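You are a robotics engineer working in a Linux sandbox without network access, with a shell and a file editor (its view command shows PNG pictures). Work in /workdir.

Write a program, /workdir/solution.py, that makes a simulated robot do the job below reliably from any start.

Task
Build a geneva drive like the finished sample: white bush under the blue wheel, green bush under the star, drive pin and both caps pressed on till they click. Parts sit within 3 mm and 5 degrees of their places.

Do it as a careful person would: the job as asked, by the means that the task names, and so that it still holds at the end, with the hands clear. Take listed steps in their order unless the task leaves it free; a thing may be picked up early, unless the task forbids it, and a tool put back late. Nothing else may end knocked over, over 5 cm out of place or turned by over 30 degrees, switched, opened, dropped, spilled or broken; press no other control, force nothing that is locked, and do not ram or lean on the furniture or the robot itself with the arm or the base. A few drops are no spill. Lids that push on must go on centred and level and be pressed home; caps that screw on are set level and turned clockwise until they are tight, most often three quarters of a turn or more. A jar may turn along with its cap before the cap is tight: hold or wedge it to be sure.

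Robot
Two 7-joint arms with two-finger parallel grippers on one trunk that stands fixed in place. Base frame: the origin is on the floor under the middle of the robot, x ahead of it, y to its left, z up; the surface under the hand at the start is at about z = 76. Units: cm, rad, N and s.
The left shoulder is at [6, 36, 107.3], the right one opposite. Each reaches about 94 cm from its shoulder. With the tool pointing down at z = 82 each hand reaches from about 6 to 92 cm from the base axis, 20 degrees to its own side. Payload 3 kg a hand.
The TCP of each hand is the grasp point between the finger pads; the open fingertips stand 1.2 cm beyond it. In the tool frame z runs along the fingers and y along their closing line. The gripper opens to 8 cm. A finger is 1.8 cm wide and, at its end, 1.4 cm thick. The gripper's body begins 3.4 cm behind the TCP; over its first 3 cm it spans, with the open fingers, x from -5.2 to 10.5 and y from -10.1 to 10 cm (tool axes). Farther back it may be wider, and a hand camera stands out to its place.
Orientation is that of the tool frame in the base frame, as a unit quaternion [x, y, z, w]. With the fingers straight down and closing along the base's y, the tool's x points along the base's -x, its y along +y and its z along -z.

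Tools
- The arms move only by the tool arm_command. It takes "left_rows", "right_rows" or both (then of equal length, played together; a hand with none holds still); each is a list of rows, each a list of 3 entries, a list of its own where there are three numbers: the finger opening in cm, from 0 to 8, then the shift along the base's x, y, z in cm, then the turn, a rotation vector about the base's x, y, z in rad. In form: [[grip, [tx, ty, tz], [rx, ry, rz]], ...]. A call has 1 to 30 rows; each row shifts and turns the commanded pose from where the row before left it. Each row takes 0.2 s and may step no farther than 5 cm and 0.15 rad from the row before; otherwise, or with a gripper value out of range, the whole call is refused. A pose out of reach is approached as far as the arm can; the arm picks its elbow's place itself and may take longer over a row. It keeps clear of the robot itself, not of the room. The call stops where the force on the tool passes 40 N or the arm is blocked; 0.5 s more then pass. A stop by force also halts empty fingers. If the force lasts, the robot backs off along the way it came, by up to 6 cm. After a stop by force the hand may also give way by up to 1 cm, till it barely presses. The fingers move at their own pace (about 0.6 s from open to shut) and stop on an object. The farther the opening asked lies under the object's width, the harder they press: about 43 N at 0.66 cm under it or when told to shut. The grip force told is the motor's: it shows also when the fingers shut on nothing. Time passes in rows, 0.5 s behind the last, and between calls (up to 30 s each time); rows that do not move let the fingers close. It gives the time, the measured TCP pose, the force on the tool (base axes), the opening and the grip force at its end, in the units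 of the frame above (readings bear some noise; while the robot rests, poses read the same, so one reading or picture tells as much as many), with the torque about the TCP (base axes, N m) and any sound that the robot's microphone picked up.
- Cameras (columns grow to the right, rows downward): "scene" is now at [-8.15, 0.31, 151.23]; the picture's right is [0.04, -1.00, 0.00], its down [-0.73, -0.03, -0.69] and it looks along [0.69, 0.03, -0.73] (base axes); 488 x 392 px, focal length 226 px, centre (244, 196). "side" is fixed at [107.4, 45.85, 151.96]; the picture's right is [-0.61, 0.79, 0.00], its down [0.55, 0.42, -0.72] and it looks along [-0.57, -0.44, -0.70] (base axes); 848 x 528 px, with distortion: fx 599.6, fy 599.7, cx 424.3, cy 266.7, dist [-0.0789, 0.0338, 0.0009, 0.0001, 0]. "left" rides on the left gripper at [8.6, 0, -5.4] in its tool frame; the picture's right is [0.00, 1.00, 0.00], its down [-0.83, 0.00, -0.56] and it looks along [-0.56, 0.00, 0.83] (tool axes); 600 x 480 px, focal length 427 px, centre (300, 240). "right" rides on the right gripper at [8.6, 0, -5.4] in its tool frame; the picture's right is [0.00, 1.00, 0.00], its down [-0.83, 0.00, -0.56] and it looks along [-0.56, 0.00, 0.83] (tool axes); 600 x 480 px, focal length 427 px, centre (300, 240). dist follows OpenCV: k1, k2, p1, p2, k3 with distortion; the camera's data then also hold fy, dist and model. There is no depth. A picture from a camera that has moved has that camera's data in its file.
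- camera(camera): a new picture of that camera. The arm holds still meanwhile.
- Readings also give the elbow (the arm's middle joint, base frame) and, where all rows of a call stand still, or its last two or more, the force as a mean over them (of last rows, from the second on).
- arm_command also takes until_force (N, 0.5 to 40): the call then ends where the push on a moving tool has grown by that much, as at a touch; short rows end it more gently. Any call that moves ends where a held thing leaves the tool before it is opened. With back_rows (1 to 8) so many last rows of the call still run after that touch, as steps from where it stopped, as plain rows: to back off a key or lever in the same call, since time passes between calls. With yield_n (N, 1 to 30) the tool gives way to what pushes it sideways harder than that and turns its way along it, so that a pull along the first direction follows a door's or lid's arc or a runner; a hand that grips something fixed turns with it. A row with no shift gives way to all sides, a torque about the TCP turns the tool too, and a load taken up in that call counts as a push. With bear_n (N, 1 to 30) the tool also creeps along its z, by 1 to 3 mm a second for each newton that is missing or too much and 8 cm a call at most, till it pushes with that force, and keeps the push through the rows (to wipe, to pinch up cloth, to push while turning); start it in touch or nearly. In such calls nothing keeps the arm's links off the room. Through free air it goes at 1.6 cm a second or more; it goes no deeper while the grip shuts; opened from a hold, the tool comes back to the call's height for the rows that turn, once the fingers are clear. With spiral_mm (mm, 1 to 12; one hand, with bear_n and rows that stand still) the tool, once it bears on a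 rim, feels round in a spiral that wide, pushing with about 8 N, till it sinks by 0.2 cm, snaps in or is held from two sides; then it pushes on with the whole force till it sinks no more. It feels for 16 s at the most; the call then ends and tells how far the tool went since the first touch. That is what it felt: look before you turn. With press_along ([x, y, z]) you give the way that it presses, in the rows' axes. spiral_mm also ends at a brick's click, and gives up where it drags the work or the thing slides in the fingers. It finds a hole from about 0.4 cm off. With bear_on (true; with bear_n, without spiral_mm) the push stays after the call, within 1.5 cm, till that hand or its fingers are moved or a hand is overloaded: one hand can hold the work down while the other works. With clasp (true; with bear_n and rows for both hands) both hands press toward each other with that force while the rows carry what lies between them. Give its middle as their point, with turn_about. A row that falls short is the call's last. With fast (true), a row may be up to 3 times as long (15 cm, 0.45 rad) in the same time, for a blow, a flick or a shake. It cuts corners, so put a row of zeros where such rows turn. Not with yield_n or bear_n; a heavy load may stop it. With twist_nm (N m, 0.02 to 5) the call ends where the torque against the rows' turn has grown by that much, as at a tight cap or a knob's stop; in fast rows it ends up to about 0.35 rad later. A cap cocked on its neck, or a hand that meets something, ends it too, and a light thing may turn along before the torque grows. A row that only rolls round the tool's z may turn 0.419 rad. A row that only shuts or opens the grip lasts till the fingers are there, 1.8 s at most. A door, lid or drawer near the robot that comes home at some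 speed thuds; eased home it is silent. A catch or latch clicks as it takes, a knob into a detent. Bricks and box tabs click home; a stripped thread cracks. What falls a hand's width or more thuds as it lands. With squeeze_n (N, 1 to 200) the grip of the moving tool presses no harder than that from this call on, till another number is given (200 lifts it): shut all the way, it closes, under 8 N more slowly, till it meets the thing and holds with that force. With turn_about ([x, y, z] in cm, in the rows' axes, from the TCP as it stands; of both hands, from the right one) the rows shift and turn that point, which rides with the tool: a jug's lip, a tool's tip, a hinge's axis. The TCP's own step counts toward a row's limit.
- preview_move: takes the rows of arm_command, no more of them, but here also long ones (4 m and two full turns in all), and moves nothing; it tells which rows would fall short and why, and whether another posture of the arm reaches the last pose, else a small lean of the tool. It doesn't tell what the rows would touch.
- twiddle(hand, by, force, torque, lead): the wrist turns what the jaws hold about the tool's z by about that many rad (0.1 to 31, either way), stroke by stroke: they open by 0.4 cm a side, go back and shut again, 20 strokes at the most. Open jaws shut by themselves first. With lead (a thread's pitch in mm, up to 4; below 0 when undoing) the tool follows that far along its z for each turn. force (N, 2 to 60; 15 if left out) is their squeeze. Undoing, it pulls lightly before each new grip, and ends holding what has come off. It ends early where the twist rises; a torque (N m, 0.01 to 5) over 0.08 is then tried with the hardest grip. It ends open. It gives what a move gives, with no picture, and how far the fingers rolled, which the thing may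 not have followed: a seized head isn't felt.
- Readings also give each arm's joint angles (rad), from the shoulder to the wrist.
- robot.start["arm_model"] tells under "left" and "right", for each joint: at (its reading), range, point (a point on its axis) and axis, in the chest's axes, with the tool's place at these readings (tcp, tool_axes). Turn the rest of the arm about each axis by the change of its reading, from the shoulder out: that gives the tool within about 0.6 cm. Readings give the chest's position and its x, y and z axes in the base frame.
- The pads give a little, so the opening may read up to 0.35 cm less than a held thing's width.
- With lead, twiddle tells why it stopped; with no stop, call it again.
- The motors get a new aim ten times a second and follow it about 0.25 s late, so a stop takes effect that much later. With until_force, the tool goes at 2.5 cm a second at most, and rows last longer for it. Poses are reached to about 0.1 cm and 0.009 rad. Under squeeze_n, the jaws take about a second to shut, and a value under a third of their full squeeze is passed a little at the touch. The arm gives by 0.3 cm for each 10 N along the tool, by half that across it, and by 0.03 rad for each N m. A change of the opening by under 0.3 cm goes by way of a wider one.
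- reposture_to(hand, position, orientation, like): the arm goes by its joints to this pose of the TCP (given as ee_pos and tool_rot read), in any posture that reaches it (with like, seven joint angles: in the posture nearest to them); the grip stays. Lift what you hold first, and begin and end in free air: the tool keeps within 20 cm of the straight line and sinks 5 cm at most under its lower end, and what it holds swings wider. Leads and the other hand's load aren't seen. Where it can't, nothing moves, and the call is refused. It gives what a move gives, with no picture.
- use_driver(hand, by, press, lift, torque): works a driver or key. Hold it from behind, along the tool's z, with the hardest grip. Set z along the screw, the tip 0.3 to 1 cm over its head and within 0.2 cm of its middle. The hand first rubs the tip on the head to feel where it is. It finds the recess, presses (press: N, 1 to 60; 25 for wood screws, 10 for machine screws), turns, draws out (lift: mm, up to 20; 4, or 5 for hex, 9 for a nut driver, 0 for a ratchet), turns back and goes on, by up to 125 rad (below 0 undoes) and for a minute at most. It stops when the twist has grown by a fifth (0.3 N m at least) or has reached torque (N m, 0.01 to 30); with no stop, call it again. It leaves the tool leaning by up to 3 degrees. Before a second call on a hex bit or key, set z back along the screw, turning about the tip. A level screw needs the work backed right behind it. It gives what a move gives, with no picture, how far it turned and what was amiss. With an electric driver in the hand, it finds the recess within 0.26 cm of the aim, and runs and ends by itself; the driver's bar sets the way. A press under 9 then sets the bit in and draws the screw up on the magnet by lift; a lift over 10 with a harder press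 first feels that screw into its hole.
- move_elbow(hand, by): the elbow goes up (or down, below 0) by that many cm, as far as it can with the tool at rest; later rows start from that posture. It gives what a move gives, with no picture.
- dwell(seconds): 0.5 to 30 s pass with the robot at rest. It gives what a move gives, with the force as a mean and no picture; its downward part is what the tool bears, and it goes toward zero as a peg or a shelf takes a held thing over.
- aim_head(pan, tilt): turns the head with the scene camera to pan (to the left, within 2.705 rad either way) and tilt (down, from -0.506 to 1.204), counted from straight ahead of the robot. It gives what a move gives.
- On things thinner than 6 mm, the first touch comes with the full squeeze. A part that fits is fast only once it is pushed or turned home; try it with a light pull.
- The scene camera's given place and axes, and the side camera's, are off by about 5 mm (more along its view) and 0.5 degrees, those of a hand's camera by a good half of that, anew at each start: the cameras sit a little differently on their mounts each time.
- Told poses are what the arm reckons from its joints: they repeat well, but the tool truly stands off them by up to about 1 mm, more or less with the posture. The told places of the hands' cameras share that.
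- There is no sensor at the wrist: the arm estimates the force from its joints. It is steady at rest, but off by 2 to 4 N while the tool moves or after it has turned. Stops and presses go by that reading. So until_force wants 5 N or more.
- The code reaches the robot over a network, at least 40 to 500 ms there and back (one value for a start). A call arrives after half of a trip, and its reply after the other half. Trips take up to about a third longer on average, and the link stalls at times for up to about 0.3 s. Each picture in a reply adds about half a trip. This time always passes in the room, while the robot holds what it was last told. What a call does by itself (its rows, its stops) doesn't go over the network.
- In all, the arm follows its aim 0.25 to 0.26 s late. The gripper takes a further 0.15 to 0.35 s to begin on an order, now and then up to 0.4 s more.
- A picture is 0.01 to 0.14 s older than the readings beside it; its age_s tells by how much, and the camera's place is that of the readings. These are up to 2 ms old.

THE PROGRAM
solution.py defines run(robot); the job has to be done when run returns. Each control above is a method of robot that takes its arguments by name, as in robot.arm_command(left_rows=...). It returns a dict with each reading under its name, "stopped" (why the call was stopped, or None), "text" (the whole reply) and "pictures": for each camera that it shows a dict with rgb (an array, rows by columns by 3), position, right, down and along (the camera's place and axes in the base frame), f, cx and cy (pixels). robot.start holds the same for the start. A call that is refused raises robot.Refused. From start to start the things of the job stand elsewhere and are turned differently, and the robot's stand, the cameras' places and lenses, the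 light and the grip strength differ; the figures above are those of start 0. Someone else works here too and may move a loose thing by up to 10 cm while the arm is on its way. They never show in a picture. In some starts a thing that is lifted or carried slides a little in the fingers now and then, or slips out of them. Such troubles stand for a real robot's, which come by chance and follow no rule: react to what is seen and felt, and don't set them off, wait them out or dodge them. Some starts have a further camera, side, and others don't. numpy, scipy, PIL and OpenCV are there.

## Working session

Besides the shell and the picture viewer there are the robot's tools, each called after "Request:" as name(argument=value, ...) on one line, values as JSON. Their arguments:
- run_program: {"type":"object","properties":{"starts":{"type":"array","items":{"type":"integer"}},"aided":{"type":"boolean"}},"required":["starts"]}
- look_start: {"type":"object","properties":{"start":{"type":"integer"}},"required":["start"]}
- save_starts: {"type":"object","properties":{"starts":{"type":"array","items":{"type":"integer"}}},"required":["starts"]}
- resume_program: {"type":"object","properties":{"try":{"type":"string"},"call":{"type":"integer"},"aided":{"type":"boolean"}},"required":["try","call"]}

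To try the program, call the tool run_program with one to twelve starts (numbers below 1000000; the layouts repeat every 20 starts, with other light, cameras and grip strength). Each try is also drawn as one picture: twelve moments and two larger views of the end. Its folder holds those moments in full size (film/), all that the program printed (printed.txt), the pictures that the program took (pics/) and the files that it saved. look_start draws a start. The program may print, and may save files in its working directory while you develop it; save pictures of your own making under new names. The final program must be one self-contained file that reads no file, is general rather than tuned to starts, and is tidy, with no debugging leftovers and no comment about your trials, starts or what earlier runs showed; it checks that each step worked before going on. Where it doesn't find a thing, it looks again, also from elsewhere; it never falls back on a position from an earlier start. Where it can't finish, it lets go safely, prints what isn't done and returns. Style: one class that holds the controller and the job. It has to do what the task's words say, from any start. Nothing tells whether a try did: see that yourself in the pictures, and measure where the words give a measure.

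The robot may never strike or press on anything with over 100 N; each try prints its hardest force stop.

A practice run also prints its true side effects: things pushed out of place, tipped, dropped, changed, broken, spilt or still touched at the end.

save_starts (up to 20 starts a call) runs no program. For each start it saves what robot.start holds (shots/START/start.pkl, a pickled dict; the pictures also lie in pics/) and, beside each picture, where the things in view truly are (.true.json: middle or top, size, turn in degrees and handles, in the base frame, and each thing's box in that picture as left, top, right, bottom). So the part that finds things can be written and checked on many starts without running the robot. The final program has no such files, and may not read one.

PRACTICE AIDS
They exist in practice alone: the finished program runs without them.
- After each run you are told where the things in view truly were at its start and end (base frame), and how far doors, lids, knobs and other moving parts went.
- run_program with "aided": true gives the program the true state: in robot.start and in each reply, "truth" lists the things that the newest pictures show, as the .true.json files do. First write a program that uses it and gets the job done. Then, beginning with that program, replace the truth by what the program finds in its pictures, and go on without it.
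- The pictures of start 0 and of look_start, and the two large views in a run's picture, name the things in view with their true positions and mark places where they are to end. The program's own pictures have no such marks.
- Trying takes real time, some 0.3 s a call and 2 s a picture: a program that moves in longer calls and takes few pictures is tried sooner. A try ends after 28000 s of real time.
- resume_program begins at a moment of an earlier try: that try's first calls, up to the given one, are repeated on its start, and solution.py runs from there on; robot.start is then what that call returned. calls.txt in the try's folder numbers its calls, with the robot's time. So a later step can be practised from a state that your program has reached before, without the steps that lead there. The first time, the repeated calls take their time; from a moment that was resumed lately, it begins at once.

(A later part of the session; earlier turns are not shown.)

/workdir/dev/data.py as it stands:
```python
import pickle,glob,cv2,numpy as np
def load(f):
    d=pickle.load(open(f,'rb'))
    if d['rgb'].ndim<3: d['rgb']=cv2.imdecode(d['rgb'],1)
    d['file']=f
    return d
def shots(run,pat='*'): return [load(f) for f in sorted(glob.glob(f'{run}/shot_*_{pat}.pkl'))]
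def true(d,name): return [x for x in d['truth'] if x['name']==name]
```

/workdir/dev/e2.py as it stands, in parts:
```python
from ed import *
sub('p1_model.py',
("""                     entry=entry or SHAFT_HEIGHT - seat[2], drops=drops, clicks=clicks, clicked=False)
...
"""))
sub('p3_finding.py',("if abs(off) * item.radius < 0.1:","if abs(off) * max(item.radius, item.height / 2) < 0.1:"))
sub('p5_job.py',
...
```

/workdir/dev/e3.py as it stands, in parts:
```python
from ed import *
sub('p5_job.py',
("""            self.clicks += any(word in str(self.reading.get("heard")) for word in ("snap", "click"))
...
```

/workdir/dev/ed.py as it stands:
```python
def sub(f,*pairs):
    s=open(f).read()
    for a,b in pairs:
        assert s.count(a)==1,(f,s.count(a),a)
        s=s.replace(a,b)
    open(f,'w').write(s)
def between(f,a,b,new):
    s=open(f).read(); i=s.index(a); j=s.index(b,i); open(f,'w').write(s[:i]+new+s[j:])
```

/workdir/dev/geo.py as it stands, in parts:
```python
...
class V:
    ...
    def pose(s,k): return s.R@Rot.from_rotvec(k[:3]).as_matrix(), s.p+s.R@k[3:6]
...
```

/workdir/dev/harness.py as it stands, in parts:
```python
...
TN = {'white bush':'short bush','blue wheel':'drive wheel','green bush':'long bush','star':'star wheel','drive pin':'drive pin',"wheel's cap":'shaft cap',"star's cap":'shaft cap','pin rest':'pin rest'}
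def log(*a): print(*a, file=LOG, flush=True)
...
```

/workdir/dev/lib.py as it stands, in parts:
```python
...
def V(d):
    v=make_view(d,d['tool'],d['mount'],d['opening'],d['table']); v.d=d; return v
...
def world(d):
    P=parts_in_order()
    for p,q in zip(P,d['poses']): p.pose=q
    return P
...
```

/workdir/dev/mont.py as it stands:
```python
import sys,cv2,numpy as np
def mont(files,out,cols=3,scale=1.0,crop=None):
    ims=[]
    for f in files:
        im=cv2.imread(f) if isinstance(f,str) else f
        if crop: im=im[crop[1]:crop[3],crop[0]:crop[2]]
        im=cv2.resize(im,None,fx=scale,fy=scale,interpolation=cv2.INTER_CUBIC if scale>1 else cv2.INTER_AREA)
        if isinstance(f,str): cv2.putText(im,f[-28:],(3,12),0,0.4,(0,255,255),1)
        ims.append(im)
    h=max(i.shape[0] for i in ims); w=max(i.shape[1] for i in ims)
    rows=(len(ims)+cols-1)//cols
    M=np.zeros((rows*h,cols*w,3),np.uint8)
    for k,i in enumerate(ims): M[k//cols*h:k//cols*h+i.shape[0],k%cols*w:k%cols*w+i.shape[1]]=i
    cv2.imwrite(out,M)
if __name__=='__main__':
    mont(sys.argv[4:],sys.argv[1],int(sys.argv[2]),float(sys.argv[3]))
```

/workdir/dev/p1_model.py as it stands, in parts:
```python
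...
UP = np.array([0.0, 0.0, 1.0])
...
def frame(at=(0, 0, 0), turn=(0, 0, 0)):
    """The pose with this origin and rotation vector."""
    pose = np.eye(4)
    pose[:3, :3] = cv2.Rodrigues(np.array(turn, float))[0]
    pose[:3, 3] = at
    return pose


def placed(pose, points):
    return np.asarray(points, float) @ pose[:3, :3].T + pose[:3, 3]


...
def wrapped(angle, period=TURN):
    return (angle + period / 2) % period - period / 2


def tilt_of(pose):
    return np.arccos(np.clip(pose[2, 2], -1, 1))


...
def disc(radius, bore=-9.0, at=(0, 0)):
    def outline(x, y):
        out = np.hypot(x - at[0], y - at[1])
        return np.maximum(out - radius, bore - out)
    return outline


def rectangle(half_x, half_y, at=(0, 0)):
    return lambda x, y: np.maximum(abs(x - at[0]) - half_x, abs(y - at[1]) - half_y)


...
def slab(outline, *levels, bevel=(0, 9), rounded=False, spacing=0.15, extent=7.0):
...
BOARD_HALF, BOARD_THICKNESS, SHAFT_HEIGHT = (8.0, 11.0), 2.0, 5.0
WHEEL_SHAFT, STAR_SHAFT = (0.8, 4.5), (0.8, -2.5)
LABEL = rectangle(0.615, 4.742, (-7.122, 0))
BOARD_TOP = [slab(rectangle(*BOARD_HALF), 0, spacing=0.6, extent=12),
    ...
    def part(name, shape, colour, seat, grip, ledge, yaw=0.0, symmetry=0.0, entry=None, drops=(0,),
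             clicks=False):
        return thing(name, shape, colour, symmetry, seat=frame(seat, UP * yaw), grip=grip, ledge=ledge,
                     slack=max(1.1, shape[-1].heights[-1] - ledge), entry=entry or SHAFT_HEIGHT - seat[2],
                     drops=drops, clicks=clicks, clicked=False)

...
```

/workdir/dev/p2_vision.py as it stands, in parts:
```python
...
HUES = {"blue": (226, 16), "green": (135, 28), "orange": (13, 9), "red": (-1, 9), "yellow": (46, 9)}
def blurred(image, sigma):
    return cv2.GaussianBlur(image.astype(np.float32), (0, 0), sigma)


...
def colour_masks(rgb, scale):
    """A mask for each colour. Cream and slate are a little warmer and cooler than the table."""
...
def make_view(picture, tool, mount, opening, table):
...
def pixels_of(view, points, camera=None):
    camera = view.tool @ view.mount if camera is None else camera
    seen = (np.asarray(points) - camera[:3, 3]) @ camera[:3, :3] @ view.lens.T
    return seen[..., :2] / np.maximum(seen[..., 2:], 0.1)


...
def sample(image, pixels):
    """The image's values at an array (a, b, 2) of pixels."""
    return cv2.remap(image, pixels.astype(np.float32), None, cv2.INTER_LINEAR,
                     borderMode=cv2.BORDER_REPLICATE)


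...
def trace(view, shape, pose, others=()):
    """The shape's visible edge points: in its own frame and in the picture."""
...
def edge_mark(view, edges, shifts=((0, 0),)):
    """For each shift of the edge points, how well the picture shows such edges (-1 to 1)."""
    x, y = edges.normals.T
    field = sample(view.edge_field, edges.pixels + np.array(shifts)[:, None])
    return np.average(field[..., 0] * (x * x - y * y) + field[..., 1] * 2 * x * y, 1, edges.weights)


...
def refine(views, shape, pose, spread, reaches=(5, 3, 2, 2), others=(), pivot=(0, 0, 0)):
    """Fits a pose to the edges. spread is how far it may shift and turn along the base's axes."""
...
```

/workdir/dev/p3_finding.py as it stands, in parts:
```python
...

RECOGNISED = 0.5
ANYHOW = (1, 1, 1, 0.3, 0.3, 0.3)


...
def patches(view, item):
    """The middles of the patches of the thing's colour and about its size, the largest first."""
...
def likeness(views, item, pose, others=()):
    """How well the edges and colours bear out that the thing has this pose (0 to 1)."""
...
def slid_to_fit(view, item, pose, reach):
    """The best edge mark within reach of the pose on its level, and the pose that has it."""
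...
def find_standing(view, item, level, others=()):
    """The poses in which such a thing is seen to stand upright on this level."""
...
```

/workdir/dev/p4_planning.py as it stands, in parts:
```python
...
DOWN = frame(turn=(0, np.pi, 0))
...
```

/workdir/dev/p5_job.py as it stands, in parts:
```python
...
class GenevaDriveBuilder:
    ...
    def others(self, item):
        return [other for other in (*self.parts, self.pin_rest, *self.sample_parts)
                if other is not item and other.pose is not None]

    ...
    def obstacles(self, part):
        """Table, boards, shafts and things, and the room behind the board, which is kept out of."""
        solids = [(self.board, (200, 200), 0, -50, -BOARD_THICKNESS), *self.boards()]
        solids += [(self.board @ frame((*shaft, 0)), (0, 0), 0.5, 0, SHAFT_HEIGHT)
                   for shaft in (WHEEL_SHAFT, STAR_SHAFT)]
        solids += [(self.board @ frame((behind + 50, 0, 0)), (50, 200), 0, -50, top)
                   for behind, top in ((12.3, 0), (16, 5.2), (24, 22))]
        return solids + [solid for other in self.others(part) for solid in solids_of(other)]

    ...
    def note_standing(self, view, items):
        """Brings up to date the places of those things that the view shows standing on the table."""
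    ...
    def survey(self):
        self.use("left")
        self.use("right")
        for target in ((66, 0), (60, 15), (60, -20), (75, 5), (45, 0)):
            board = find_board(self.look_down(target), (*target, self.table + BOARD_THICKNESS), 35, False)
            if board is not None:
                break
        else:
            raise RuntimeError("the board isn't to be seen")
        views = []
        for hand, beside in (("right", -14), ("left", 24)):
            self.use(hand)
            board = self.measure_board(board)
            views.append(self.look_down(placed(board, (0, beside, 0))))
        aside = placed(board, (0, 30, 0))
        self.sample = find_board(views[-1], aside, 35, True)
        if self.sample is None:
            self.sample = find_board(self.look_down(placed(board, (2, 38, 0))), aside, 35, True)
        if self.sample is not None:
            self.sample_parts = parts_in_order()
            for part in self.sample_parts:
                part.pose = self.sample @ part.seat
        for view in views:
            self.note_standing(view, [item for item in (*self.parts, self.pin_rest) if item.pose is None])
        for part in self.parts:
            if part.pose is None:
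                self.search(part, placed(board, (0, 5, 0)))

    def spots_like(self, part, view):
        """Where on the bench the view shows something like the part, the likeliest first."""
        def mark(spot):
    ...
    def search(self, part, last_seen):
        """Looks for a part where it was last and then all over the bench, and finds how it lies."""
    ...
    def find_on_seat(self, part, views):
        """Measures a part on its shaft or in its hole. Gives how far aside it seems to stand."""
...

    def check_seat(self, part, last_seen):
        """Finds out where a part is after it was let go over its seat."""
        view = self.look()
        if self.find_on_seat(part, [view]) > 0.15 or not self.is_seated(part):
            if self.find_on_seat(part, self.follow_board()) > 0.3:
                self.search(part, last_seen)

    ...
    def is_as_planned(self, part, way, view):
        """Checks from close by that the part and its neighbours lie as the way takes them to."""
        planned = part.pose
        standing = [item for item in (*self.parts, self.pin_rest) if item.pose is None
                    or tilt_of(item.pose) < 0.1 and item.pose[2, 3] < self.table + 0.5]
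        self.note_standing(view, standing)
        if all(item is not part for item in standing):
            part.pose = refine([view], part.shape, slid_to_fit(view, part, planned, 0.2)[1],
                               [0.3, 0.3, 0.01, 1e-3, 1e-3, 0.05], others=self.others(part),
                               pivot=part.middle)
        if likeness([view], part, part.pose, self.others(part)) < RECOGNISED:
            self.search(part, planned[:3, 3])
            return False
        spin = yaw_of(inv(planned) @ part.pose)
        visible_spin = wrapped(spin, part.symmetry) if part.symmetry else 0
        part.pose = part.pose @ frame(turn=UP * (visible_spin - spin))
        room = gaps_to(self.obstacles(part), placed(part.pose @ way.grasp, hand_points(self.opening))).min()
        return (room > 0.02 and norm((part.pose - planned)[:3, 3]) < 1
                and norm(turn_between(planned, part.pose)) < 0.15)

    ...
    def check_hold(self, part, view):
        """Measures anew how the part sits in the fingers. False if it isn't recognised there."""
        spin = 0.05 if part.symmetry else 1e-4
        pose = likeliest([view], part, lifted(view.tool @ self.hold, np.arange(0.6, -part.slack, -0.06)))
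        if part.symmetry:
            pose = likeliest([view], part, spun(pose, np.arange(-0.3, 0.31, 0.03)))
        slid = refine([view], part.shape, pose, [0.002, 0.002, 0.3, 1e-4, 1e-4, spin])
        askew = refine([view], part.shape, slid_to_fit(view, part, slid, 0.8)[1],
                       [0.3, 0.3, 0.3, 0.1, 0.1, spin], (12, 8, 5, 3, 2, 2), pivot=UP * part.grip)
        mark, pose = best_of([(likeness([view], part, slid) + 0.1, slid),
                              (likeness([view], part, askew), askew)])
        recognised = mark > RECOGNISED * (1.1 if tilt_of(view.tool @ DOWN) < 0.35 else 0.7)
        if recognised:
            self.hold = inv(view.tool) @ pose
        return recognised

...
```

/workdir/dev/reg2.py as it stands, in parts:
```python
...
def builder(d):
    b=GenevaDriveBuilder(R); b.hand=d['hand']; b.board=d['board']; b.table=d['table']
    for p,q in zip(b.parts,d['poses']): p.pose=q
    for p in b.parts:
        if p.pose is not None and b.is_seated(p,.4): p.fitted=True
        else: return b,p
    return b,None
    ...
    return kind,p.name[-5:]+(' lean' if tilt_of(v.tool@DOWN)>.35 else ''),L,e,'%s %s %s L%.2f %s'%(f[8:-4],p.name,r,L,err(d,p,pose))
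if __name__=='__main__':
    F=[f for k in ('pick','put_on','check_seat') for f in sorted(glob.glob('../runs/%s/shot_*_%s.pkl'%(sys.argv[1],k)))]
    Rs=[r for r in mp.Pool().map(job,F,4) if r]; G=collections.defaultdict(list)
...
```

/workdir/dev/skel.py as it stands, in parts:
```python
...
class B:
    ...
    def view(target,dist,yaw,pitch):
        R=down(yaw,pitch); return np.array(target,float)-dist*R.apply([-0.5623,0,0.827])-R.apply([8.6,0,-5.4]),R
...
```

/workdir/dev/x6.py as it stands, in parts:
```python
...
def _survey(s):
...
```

View /workdir/dev/m.png

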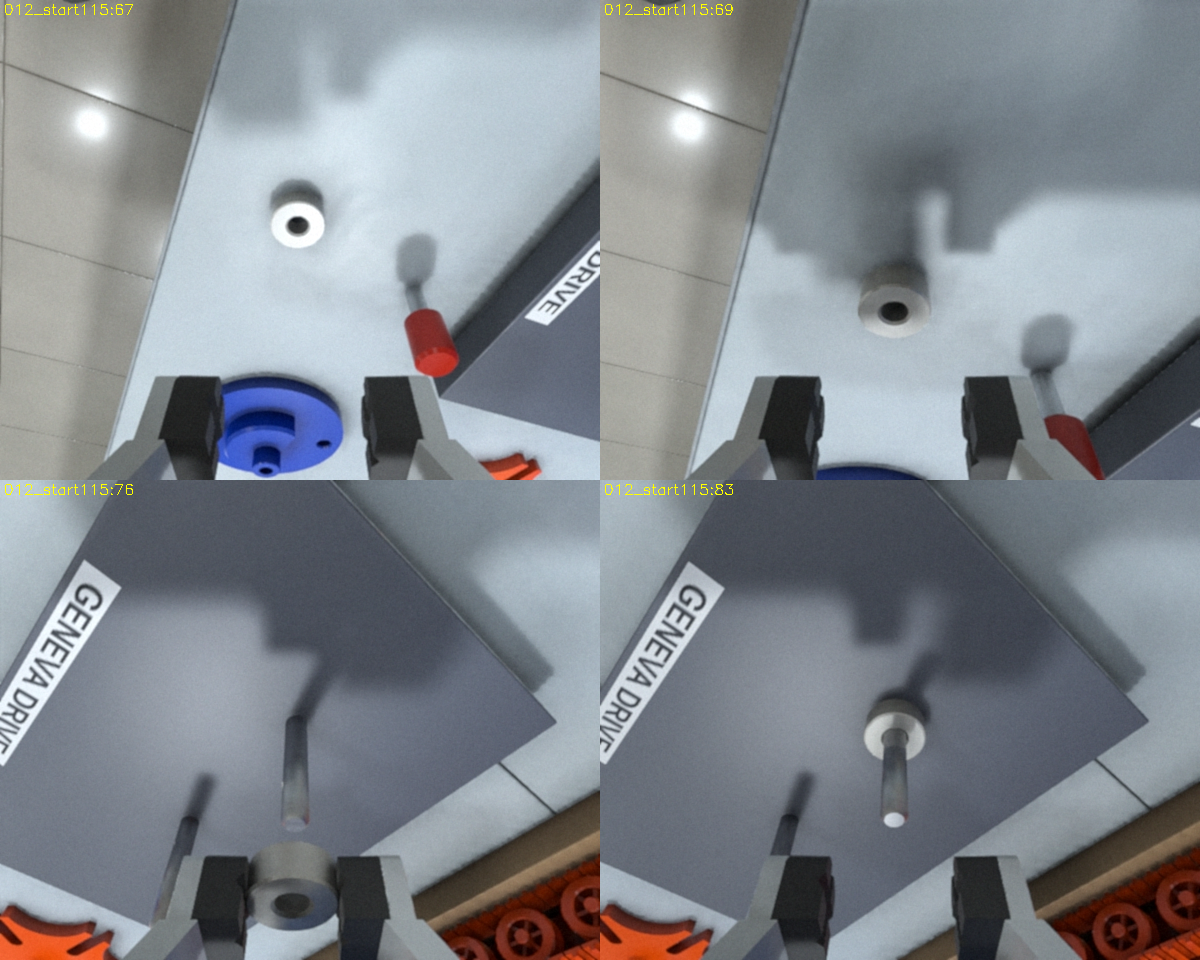

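```bash
cd /workdir/dev; export OMP_NUM_THREADS=1 OPENBLAS_NUM_THREADS=1; cat > e4.py <<'E'
from ed import *
sub('p1_model.py',("""LABEL = rectangle(""","""SHAFT = [slab(disc(0.48), 0, SHAFT_HEIGHT)]
LABEL = rectangle("""))
sub('p3_finding.py',("""
RECOGNISED = 0.5
""","""# A likeness over RECOGNISED tells a thing anywhere, one over CONFIRMED where it is known to be.

RECOGNISED, CONFIRMED = 0.5, 0.35
"""))
sub('p5_job.py',
("""        return [other for other in (*self.parts, self.pin_rest, *self.sample_parts)
""","""        shafts = [Record(shape=SHAFT, pose=self.board @ frame((*xy, 0))) for xy in (WHEEL_SHAFT, STAR_SHAFT)]
        return [other for other in (*self.parts, *shafts, self.pin_rest, *self.sample_parts)
"""),
("""        solids += [(self.board @ frame((*shaft, 0)), (0, 0), 0.5, 0, SHAFT_HEIGHT)
                   for shaft in (WHEEL_SHAFT, STAR_SHAFT)]
""",""),
("RECOGNISED * (1.1 if tilt_of(view.tool @ DOWN) < 0.35 else 0.7)","(RECOGNISED if tilt_of(view.tool @ DOWN) < 0.35 else CONFIRMED)"))
between('p5_job.py',"        standing = [item for item in (*self.parts, self.pin_rest) if item.pose is None\n","            self.search(part, planned[:3, 3])",
"""        self.note_standing(view, [item for item in (*self.parts, self.pin_rest) if item.pose is None
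                                  or tilt_of(item.pose) < 0.1 and item.pose[2, 3] < self.table + 0.5])
        others = self.others(part)
        part.pose = refine([view], part.shape, slid_to_fit(view, part, part.pose, 0.2)[1],
                           [0.3, 0.3, 0.01, 1e-4, 1e-4, 0.05], (3, 2, 2), others, part.middle)
        if likeness([view], part, part.pose, others) < CONFIRMED:
""")
E
cat > reg3.py <<'E'
# marks of hover checks and seat checks on all stored pictures
from reg2 import *
def job(f):
    d=load(f); b,p=builder(d)
    if p is None or p.pose is None: return None
    kind=f[f.index('shot_')+9:-4]; v=V(d); old=p.pose
    if kind=='pick':
        if d['opening']<p.width+.5 or 3.9<d['opening']<4.6: return None
        b.opening=d['opening']; b.search=lambda *a:None
        b.is_as_planned(p,Record(grasp=frame(UP*30)@DOWN),v); r=norm((p.pose-old)[:3,3])
    else: r=b.find_on_seat(p,[v])
    L=likeness([v],p,p.pose,b.others(p))
    e=min([norm(placed(p.pose,UP*p.height/2)-x['centre']) for x in true(d,TN[p.name])]+[99]) if d['truth'] else -1
    return f[8:-4],kind,p.name[-5:] if 'cap' in p.name else p.name,L,r,e
if __name__=='__main__':
    F=[f for k in ('pick','check_seat') for f in sorted(glob.glob('../runs/%s/shot_*_%s.pkl'%(sys.argv[1],k)))]
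    Rs=[r for r in mp.Pool().map(job,F,4) if r]; G=collections.defaultdict(list)
    for r in Rs:
        if r[3]>.35 and r[5]<.3: G[r[1:3]].append(r[3:])
        if (r[3]<.56 and r[5]<.3) or (r[3]>.25 and r[5]>.3): print('%s %s %s L%.2f r%.2f e%.2f'%(r[0],'',*r[2:]))
    for k in sorted(G): a=np.array(G[k]); print(k,len(a),'L min %.2f 5%% %.2f med %.2f; err med %.2f'%(a[:,0].min(),np.percentile(a[:,0],5),np.median(a[:,0]),np.median(a[a[:,2]>=0,2])))
E
python e4.py; time python reg3.py '01[1247]_*'
```

```text
011_start105/shot_162_pick  s cap L0.05 r0.17 e-1.00
012_start115/shot_069_pick  white bush L0.55 r0.03 e-1.00
012_start118/shot_100_pick  green bush L-0.01 r0.42 e-1.00
011_start106/shot_196_check_seat  s cap L0.18 rinf e-1.00
014_start45/shot_384_check_seat  drive pin L0.88 r0.03 e0.45
014_start45/shot_417_check_seat  s cap L0.40 rinf e0.34
014_start52/shot_201_check_seat  drive pin L0.87 r0.02 e0.56
017_start51/shot_352_check_seat  drive pin L0.13 rinf e0.06
('check_seat', 'blue wheel') 32 L min 0.73 5% 0.76 med 0.84; err med 0.08
('check_seat', 'drive pin') 30 L min 0.62 5% 0.67 med 0.81; err med 0.09
('check_seat', 'green bush') 32 L min 0.75 5% 0.83 med 0.87; err med 0.11
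('check_seat', 's cap') 58 L min 0.71 5% 0.75 med 0.88; err med 0.13
('check_seat', 'star') 32 L min 0.72 5% 0.79 med 0.87; err med 0.13
('check_seat', 'white bush') 32 L min 0.73 5% 0.76 med 0.86; err med 0.09
('pick', 'blue wheel') 77 L min 0.74 5% 0.80 med 0.86; err med 0.08
('pick', 'drive pin') 104 L min 0.57 5% 0.68 med 0.81; err med 0.11
('pick', 'green bush') 85 L min 0.71 5% 0.79 med 0.89; err med 0.10
('pick', 's cap') 165 L min 0.71 5% 0.83 med 0.90; err med 0.10
('pick', 'star') 80 L min 0.65 5% 0.83 med 0.86; err med 0.08
('pick', 'white bush') 76 L min 0.55 5% 0.66 med 0.81; err med 0.08
real	2m52.993s
user	5m32.278s
sys	0m9.771s
```

```bash
cd /workdir/dev; export OMP_NUM_THREADS=1 OPENBLAS_NUM_THREADS=1; cat > reg4.py <<'E'
from reg2 import *
def job(rd):
    F=sorted(glob.glob(rd+'/shot_*_pick.pkl')); S=sorted(glob.glob(rd+'/shot_*_survey.pkl'))
    if not F or not S: return []
    d0=load(F[0]); P=world(d0); M={}
    for f in S: d=load(f); M[d['hand']]=d['mount']
    out=[]
    for f in S:
        d=load(f); d['mount']=M[d['hand']]; d['table']=d0['table']; v=V(d)
        for p in (P[0],P[2],P[4],P[5]):
            q=p.pose
            if trace(v,p.shape,q).share<.99: continue
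            p.pose=None; fs=find_standing(v,p,d0['table']); p.pose=q
            good=[likeness([v],p,x) for x in fs if norm((x-q)[:2,3])<.6]
            bad=[np.round(x[:2,3]) for x in fs if norm((x-q)[:2,3])>.6 and p in P[:3:2]] if 0 else [(np.round(x[:2,3]),round(likeness([v],p,x),2)) for x in fs if norm((x-q)[:2,3])>.6 and 'bush' in p.name]
            out.append((f[8:-11],p.name,max(good+[0]),bad))
    return out
if __name__=='__main__':
    Rs=sum(mp.Pool().map(job,sorted(glob.glob('../runs/'+sys.argv[1])),1),[]); G=collections.defaultdict(list)
    for r in Rs:
        G[r[1]].append(r[2])
        if r[2]<.56 or r[3]: print(r[0],r[1],round(r[2],2),r[3])
    for k,a in G.items(): print(k,len(a),np.round(np.percentile(a,[0,5,25,50]),2))
E
time python reg4.py '0[01][124789]_*' 2>&1 | tail -40
```

```text
008_start13/shot_003 white bush 0.53 []
009_start15/shot_051 white bush 0.52 []
012_start114/shot_054 white bush 0 []
white bush 106 [0.   0.71 0.79 0.84]
green bush 106 [0.78 0.83 0.86 0.9 ]
wheel's cap 122 [0.66 0.74 0.82 0.85]
drive pin 97 [0.72 0.8  0.84 0.9 ]
real	0m16.945s
user	0m32.253s
sys	0m0.697s
```

```bash
cd /workdir/dev; cat > t16.py <<'E'
from lib import *
ims=[]
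rows=[]
for rd in sorted(glob.glob('../runs/0[01][124789]_*')):
    F=sorted(glob.glob(rd+'/shot_*_pick.pkl')); S=sorted(glob.glob(rd+'/shot_*_survey.pkl'))
    if not F or not S: continue
    d0=load(F[0]); p=world(d0)[0]; M={}
    for f in S: d=load(f); M[d['hand']]=d['mount']
    for f in S:
        d=load(f); d['mount']=M[d['hand']]; d['table']=d0['table']; v=V(d)
        e=trace(v,p.shape,p.pose)
        if e.share<.99: continue
        q=refine([v],p.shape,slid_to_fit(v,p,p.pose,.5)[1],[.5,.5,.01,1e-4,1e-4,1e-4],(3,2,2))
        c=pixels_of(v,placed(q,p.middle)); col=sample(v.masks['cream'],pixels_of(v,placed(q,p.inner))[None]).mean()
        pt=patches(v,p); rank=[i for i,x in enumerate(pt) if norm(x-c)<1.2*v.scale]
        cut=lambda im:cv2.resize(cv2.getRectSubPix(np.ascontiguousarray(im),(60,60),tuple(map(float,c))),None,fx=3,fy=3)
        rows.append((likeness([v],p,q)*bool(rank),f[8:-11],round(edge_mark(v,trace(v,p.shape,q))[0],2),round(col,2),rank,len(pt),np.vstack([cut(d['rgb'][...,::-1]),cut(np.dstack([v.masks['cream']*255]*3))])))
rows.sort(key=lambda r:r[0])
for r in rows[:8]: print(round(r[0],2),*r[1:6])
print('ranks',sorted(r[4][0] for r in rows if r[4])[-10:])
cv2.imwrite('m.png',np.hstack([r[6] for r in rows[:8]]))
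E
python t16.py
```

```text
0.36 012_start114/shot_054 0.85 0.01 [3] 6
0.51 009_start15/shot_051 0.51 1.0 [0] 4
0.54 008_start13/shot_003 0.63 0.23 [2, 6] 7
0.67 012_start115/shot_053 0.67 1.0 [0] 8
0.68 009_start15/shot_027 0.68 1.0 [0] 4
0.7 011_start107/shot_053 0.7 1.0 [0] 5
0.73 009_start19/shot_027 0.73 1.0 [0] 4
0.73 012_start116/shot_053 0.73 1.0 [1] 6
ranks [2, 2, 2, 2, 2, 3, 3, 3, 3, 4]
```

View /workdir/dev/m.png

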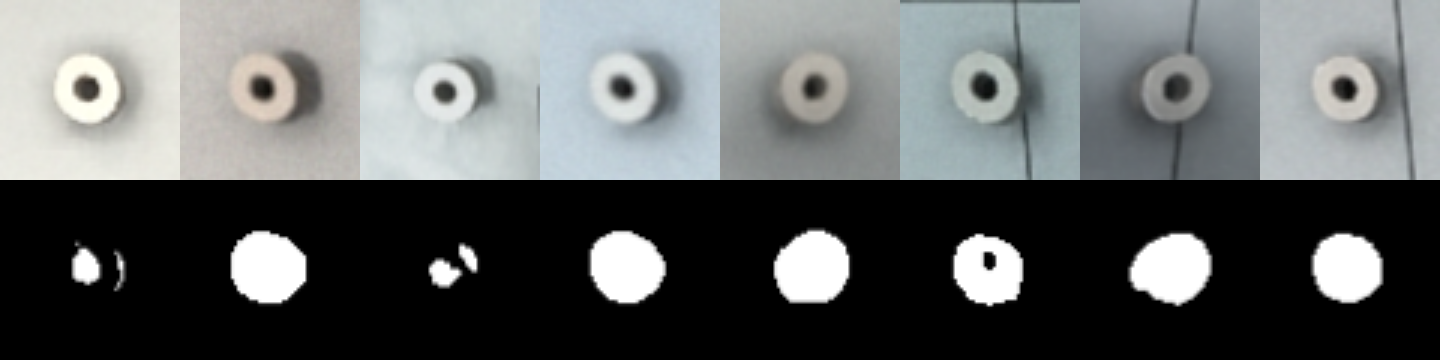

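```bash
cd /workdir/dev; export OMP_NUM_THREADS=1 OPENBLAS_NUM_THREADS=1; python - <<'E'
from ed import *
between('p2_vision.py','def colour_masks(','def make_view(','''def colour_masks(rgb, scale):
    """A mask for each colour. Cream is a little warmer or whiter than the table, slate cooler."""
    def over_table(image):
        weight, window = pale * (value / 255) ** 4 + np.float32(1e-7), (int(9 * scale),) * 2
        return image - cv2.blur(image * weight, window) / cv2.blur(weight, window)

    smooth = blurred(rgb, max(1.2, 0.07 * scale))
    pixels = smooth[::4, ::4].reshape(-1, 3)
    grey = pixels[(np.ptp(pixels, axis=1) < 0.3 * pixels.max(1)) & (pixels.max(1) < 250)]
    cast = grey.mean(0) / grey.mean() if len(grey) > 100 else np.ones(3, np.float32)
    hue, saturation, value = cv2.split(cv2.cvtColor(smooth / cast, cv2.COLOR_RGB2HSV))
    masks = {name: (abs(wrapped(hue - middle, 360)) < half)
             & (saturation > (0.15 if name == "green" else 0.3)) for name, (middle, half) in HUES.items()}
    pale = cv2.dilate(saturation, np.ones((5, 5))) < 0.25
    warmth = over_table(np.log((smooth[..., 0] + 25) / (smooth[..., 2] + 25)))
    spot = np.ones((int(1.5 * scale) * 2 + 1,) * 2)
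    glaring = (value > 210) & (cv2.morphologyEx(value, cv2.MORPH_TOPHAT, spot) > 20) & (over_table(value) > 10)
    masks.update(cream=pale & ((warmth > 0.035) | glaring), slate=pale & (warmth < -0.02))
    return {name: mask.astype(np.uint8) for name, mask in masks.items()}


''')
E
python t16.py; python reg4.py '0[01][124789]_*' 2>&1 | tail -12
```

```text
0.51 009_start15/shot_051 0.51 1.0 [0] 5
0.63 008_start13/shot_003 0.63 0.87 [1] 9
0.67 012_start115/shot_053 0.67 1.0 [0] 13
0.68 009_start15/shot_027 0.68 1.0 [0] 5
0.7 011_start107/shot_053 0.7 1.0 [0] 11
0.73 009_start19/shot_027 0.73 1.0 [0] 6
0.73 012_start116/shot_053 0.73 1.0 [1] 10
0.73 011_start100/shot_053 0.73 0.91 [0] 5
ranks [2, 2, 3, 3, 3, 3, 3, 3, 3, 4]
009_start15/shot_051 white bush 0.52 []
white bush 106 [0.52 0.73 0.79 0.84]
green bush 106 [0.78 0.83 0.86 0.9 ]
wheel's cap 122 [0.66 0.74 0.82 0.85]
drive pin 97 [0.72 0.8  0.84 0.9 ]
```

View /workdir/dev/m.png

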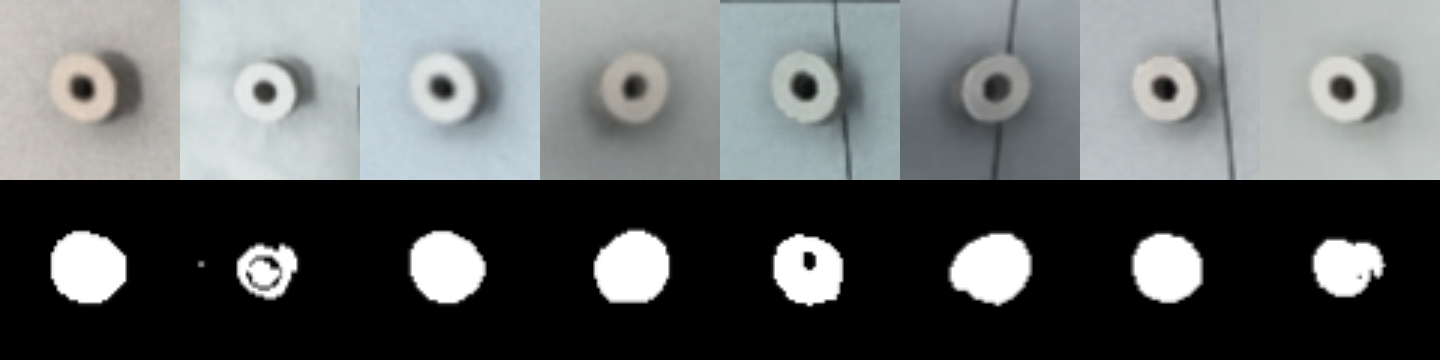

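```bash
cd /workdir/dev; awk 'length>110 {print FILENAME": "FNR": "length}' p[1-5]*.py; wc -l p[1-5]*.py; cat build.py
```

```text
p2_vision.py: 37: 111
p5_job.py: 409: 111
  237 p1_model.py
  226 p2_vision.py
  225 p3_finding.py
  158 p4_planning.py
  584 p5_job.py
 1430 total
import glob,sys
s=''.join(open(f).read() for f in sorted(glob.glob('/workdir/dev/p[0-9]_*.py')))
for a in sys.argv[1:]: s+=open(f'/workdir/dev/{a}.py').read()
compile(s,'s','exec'); open('/workdir/solution.py','w').write(s); print(len(s.split('\n')),'lines')
```

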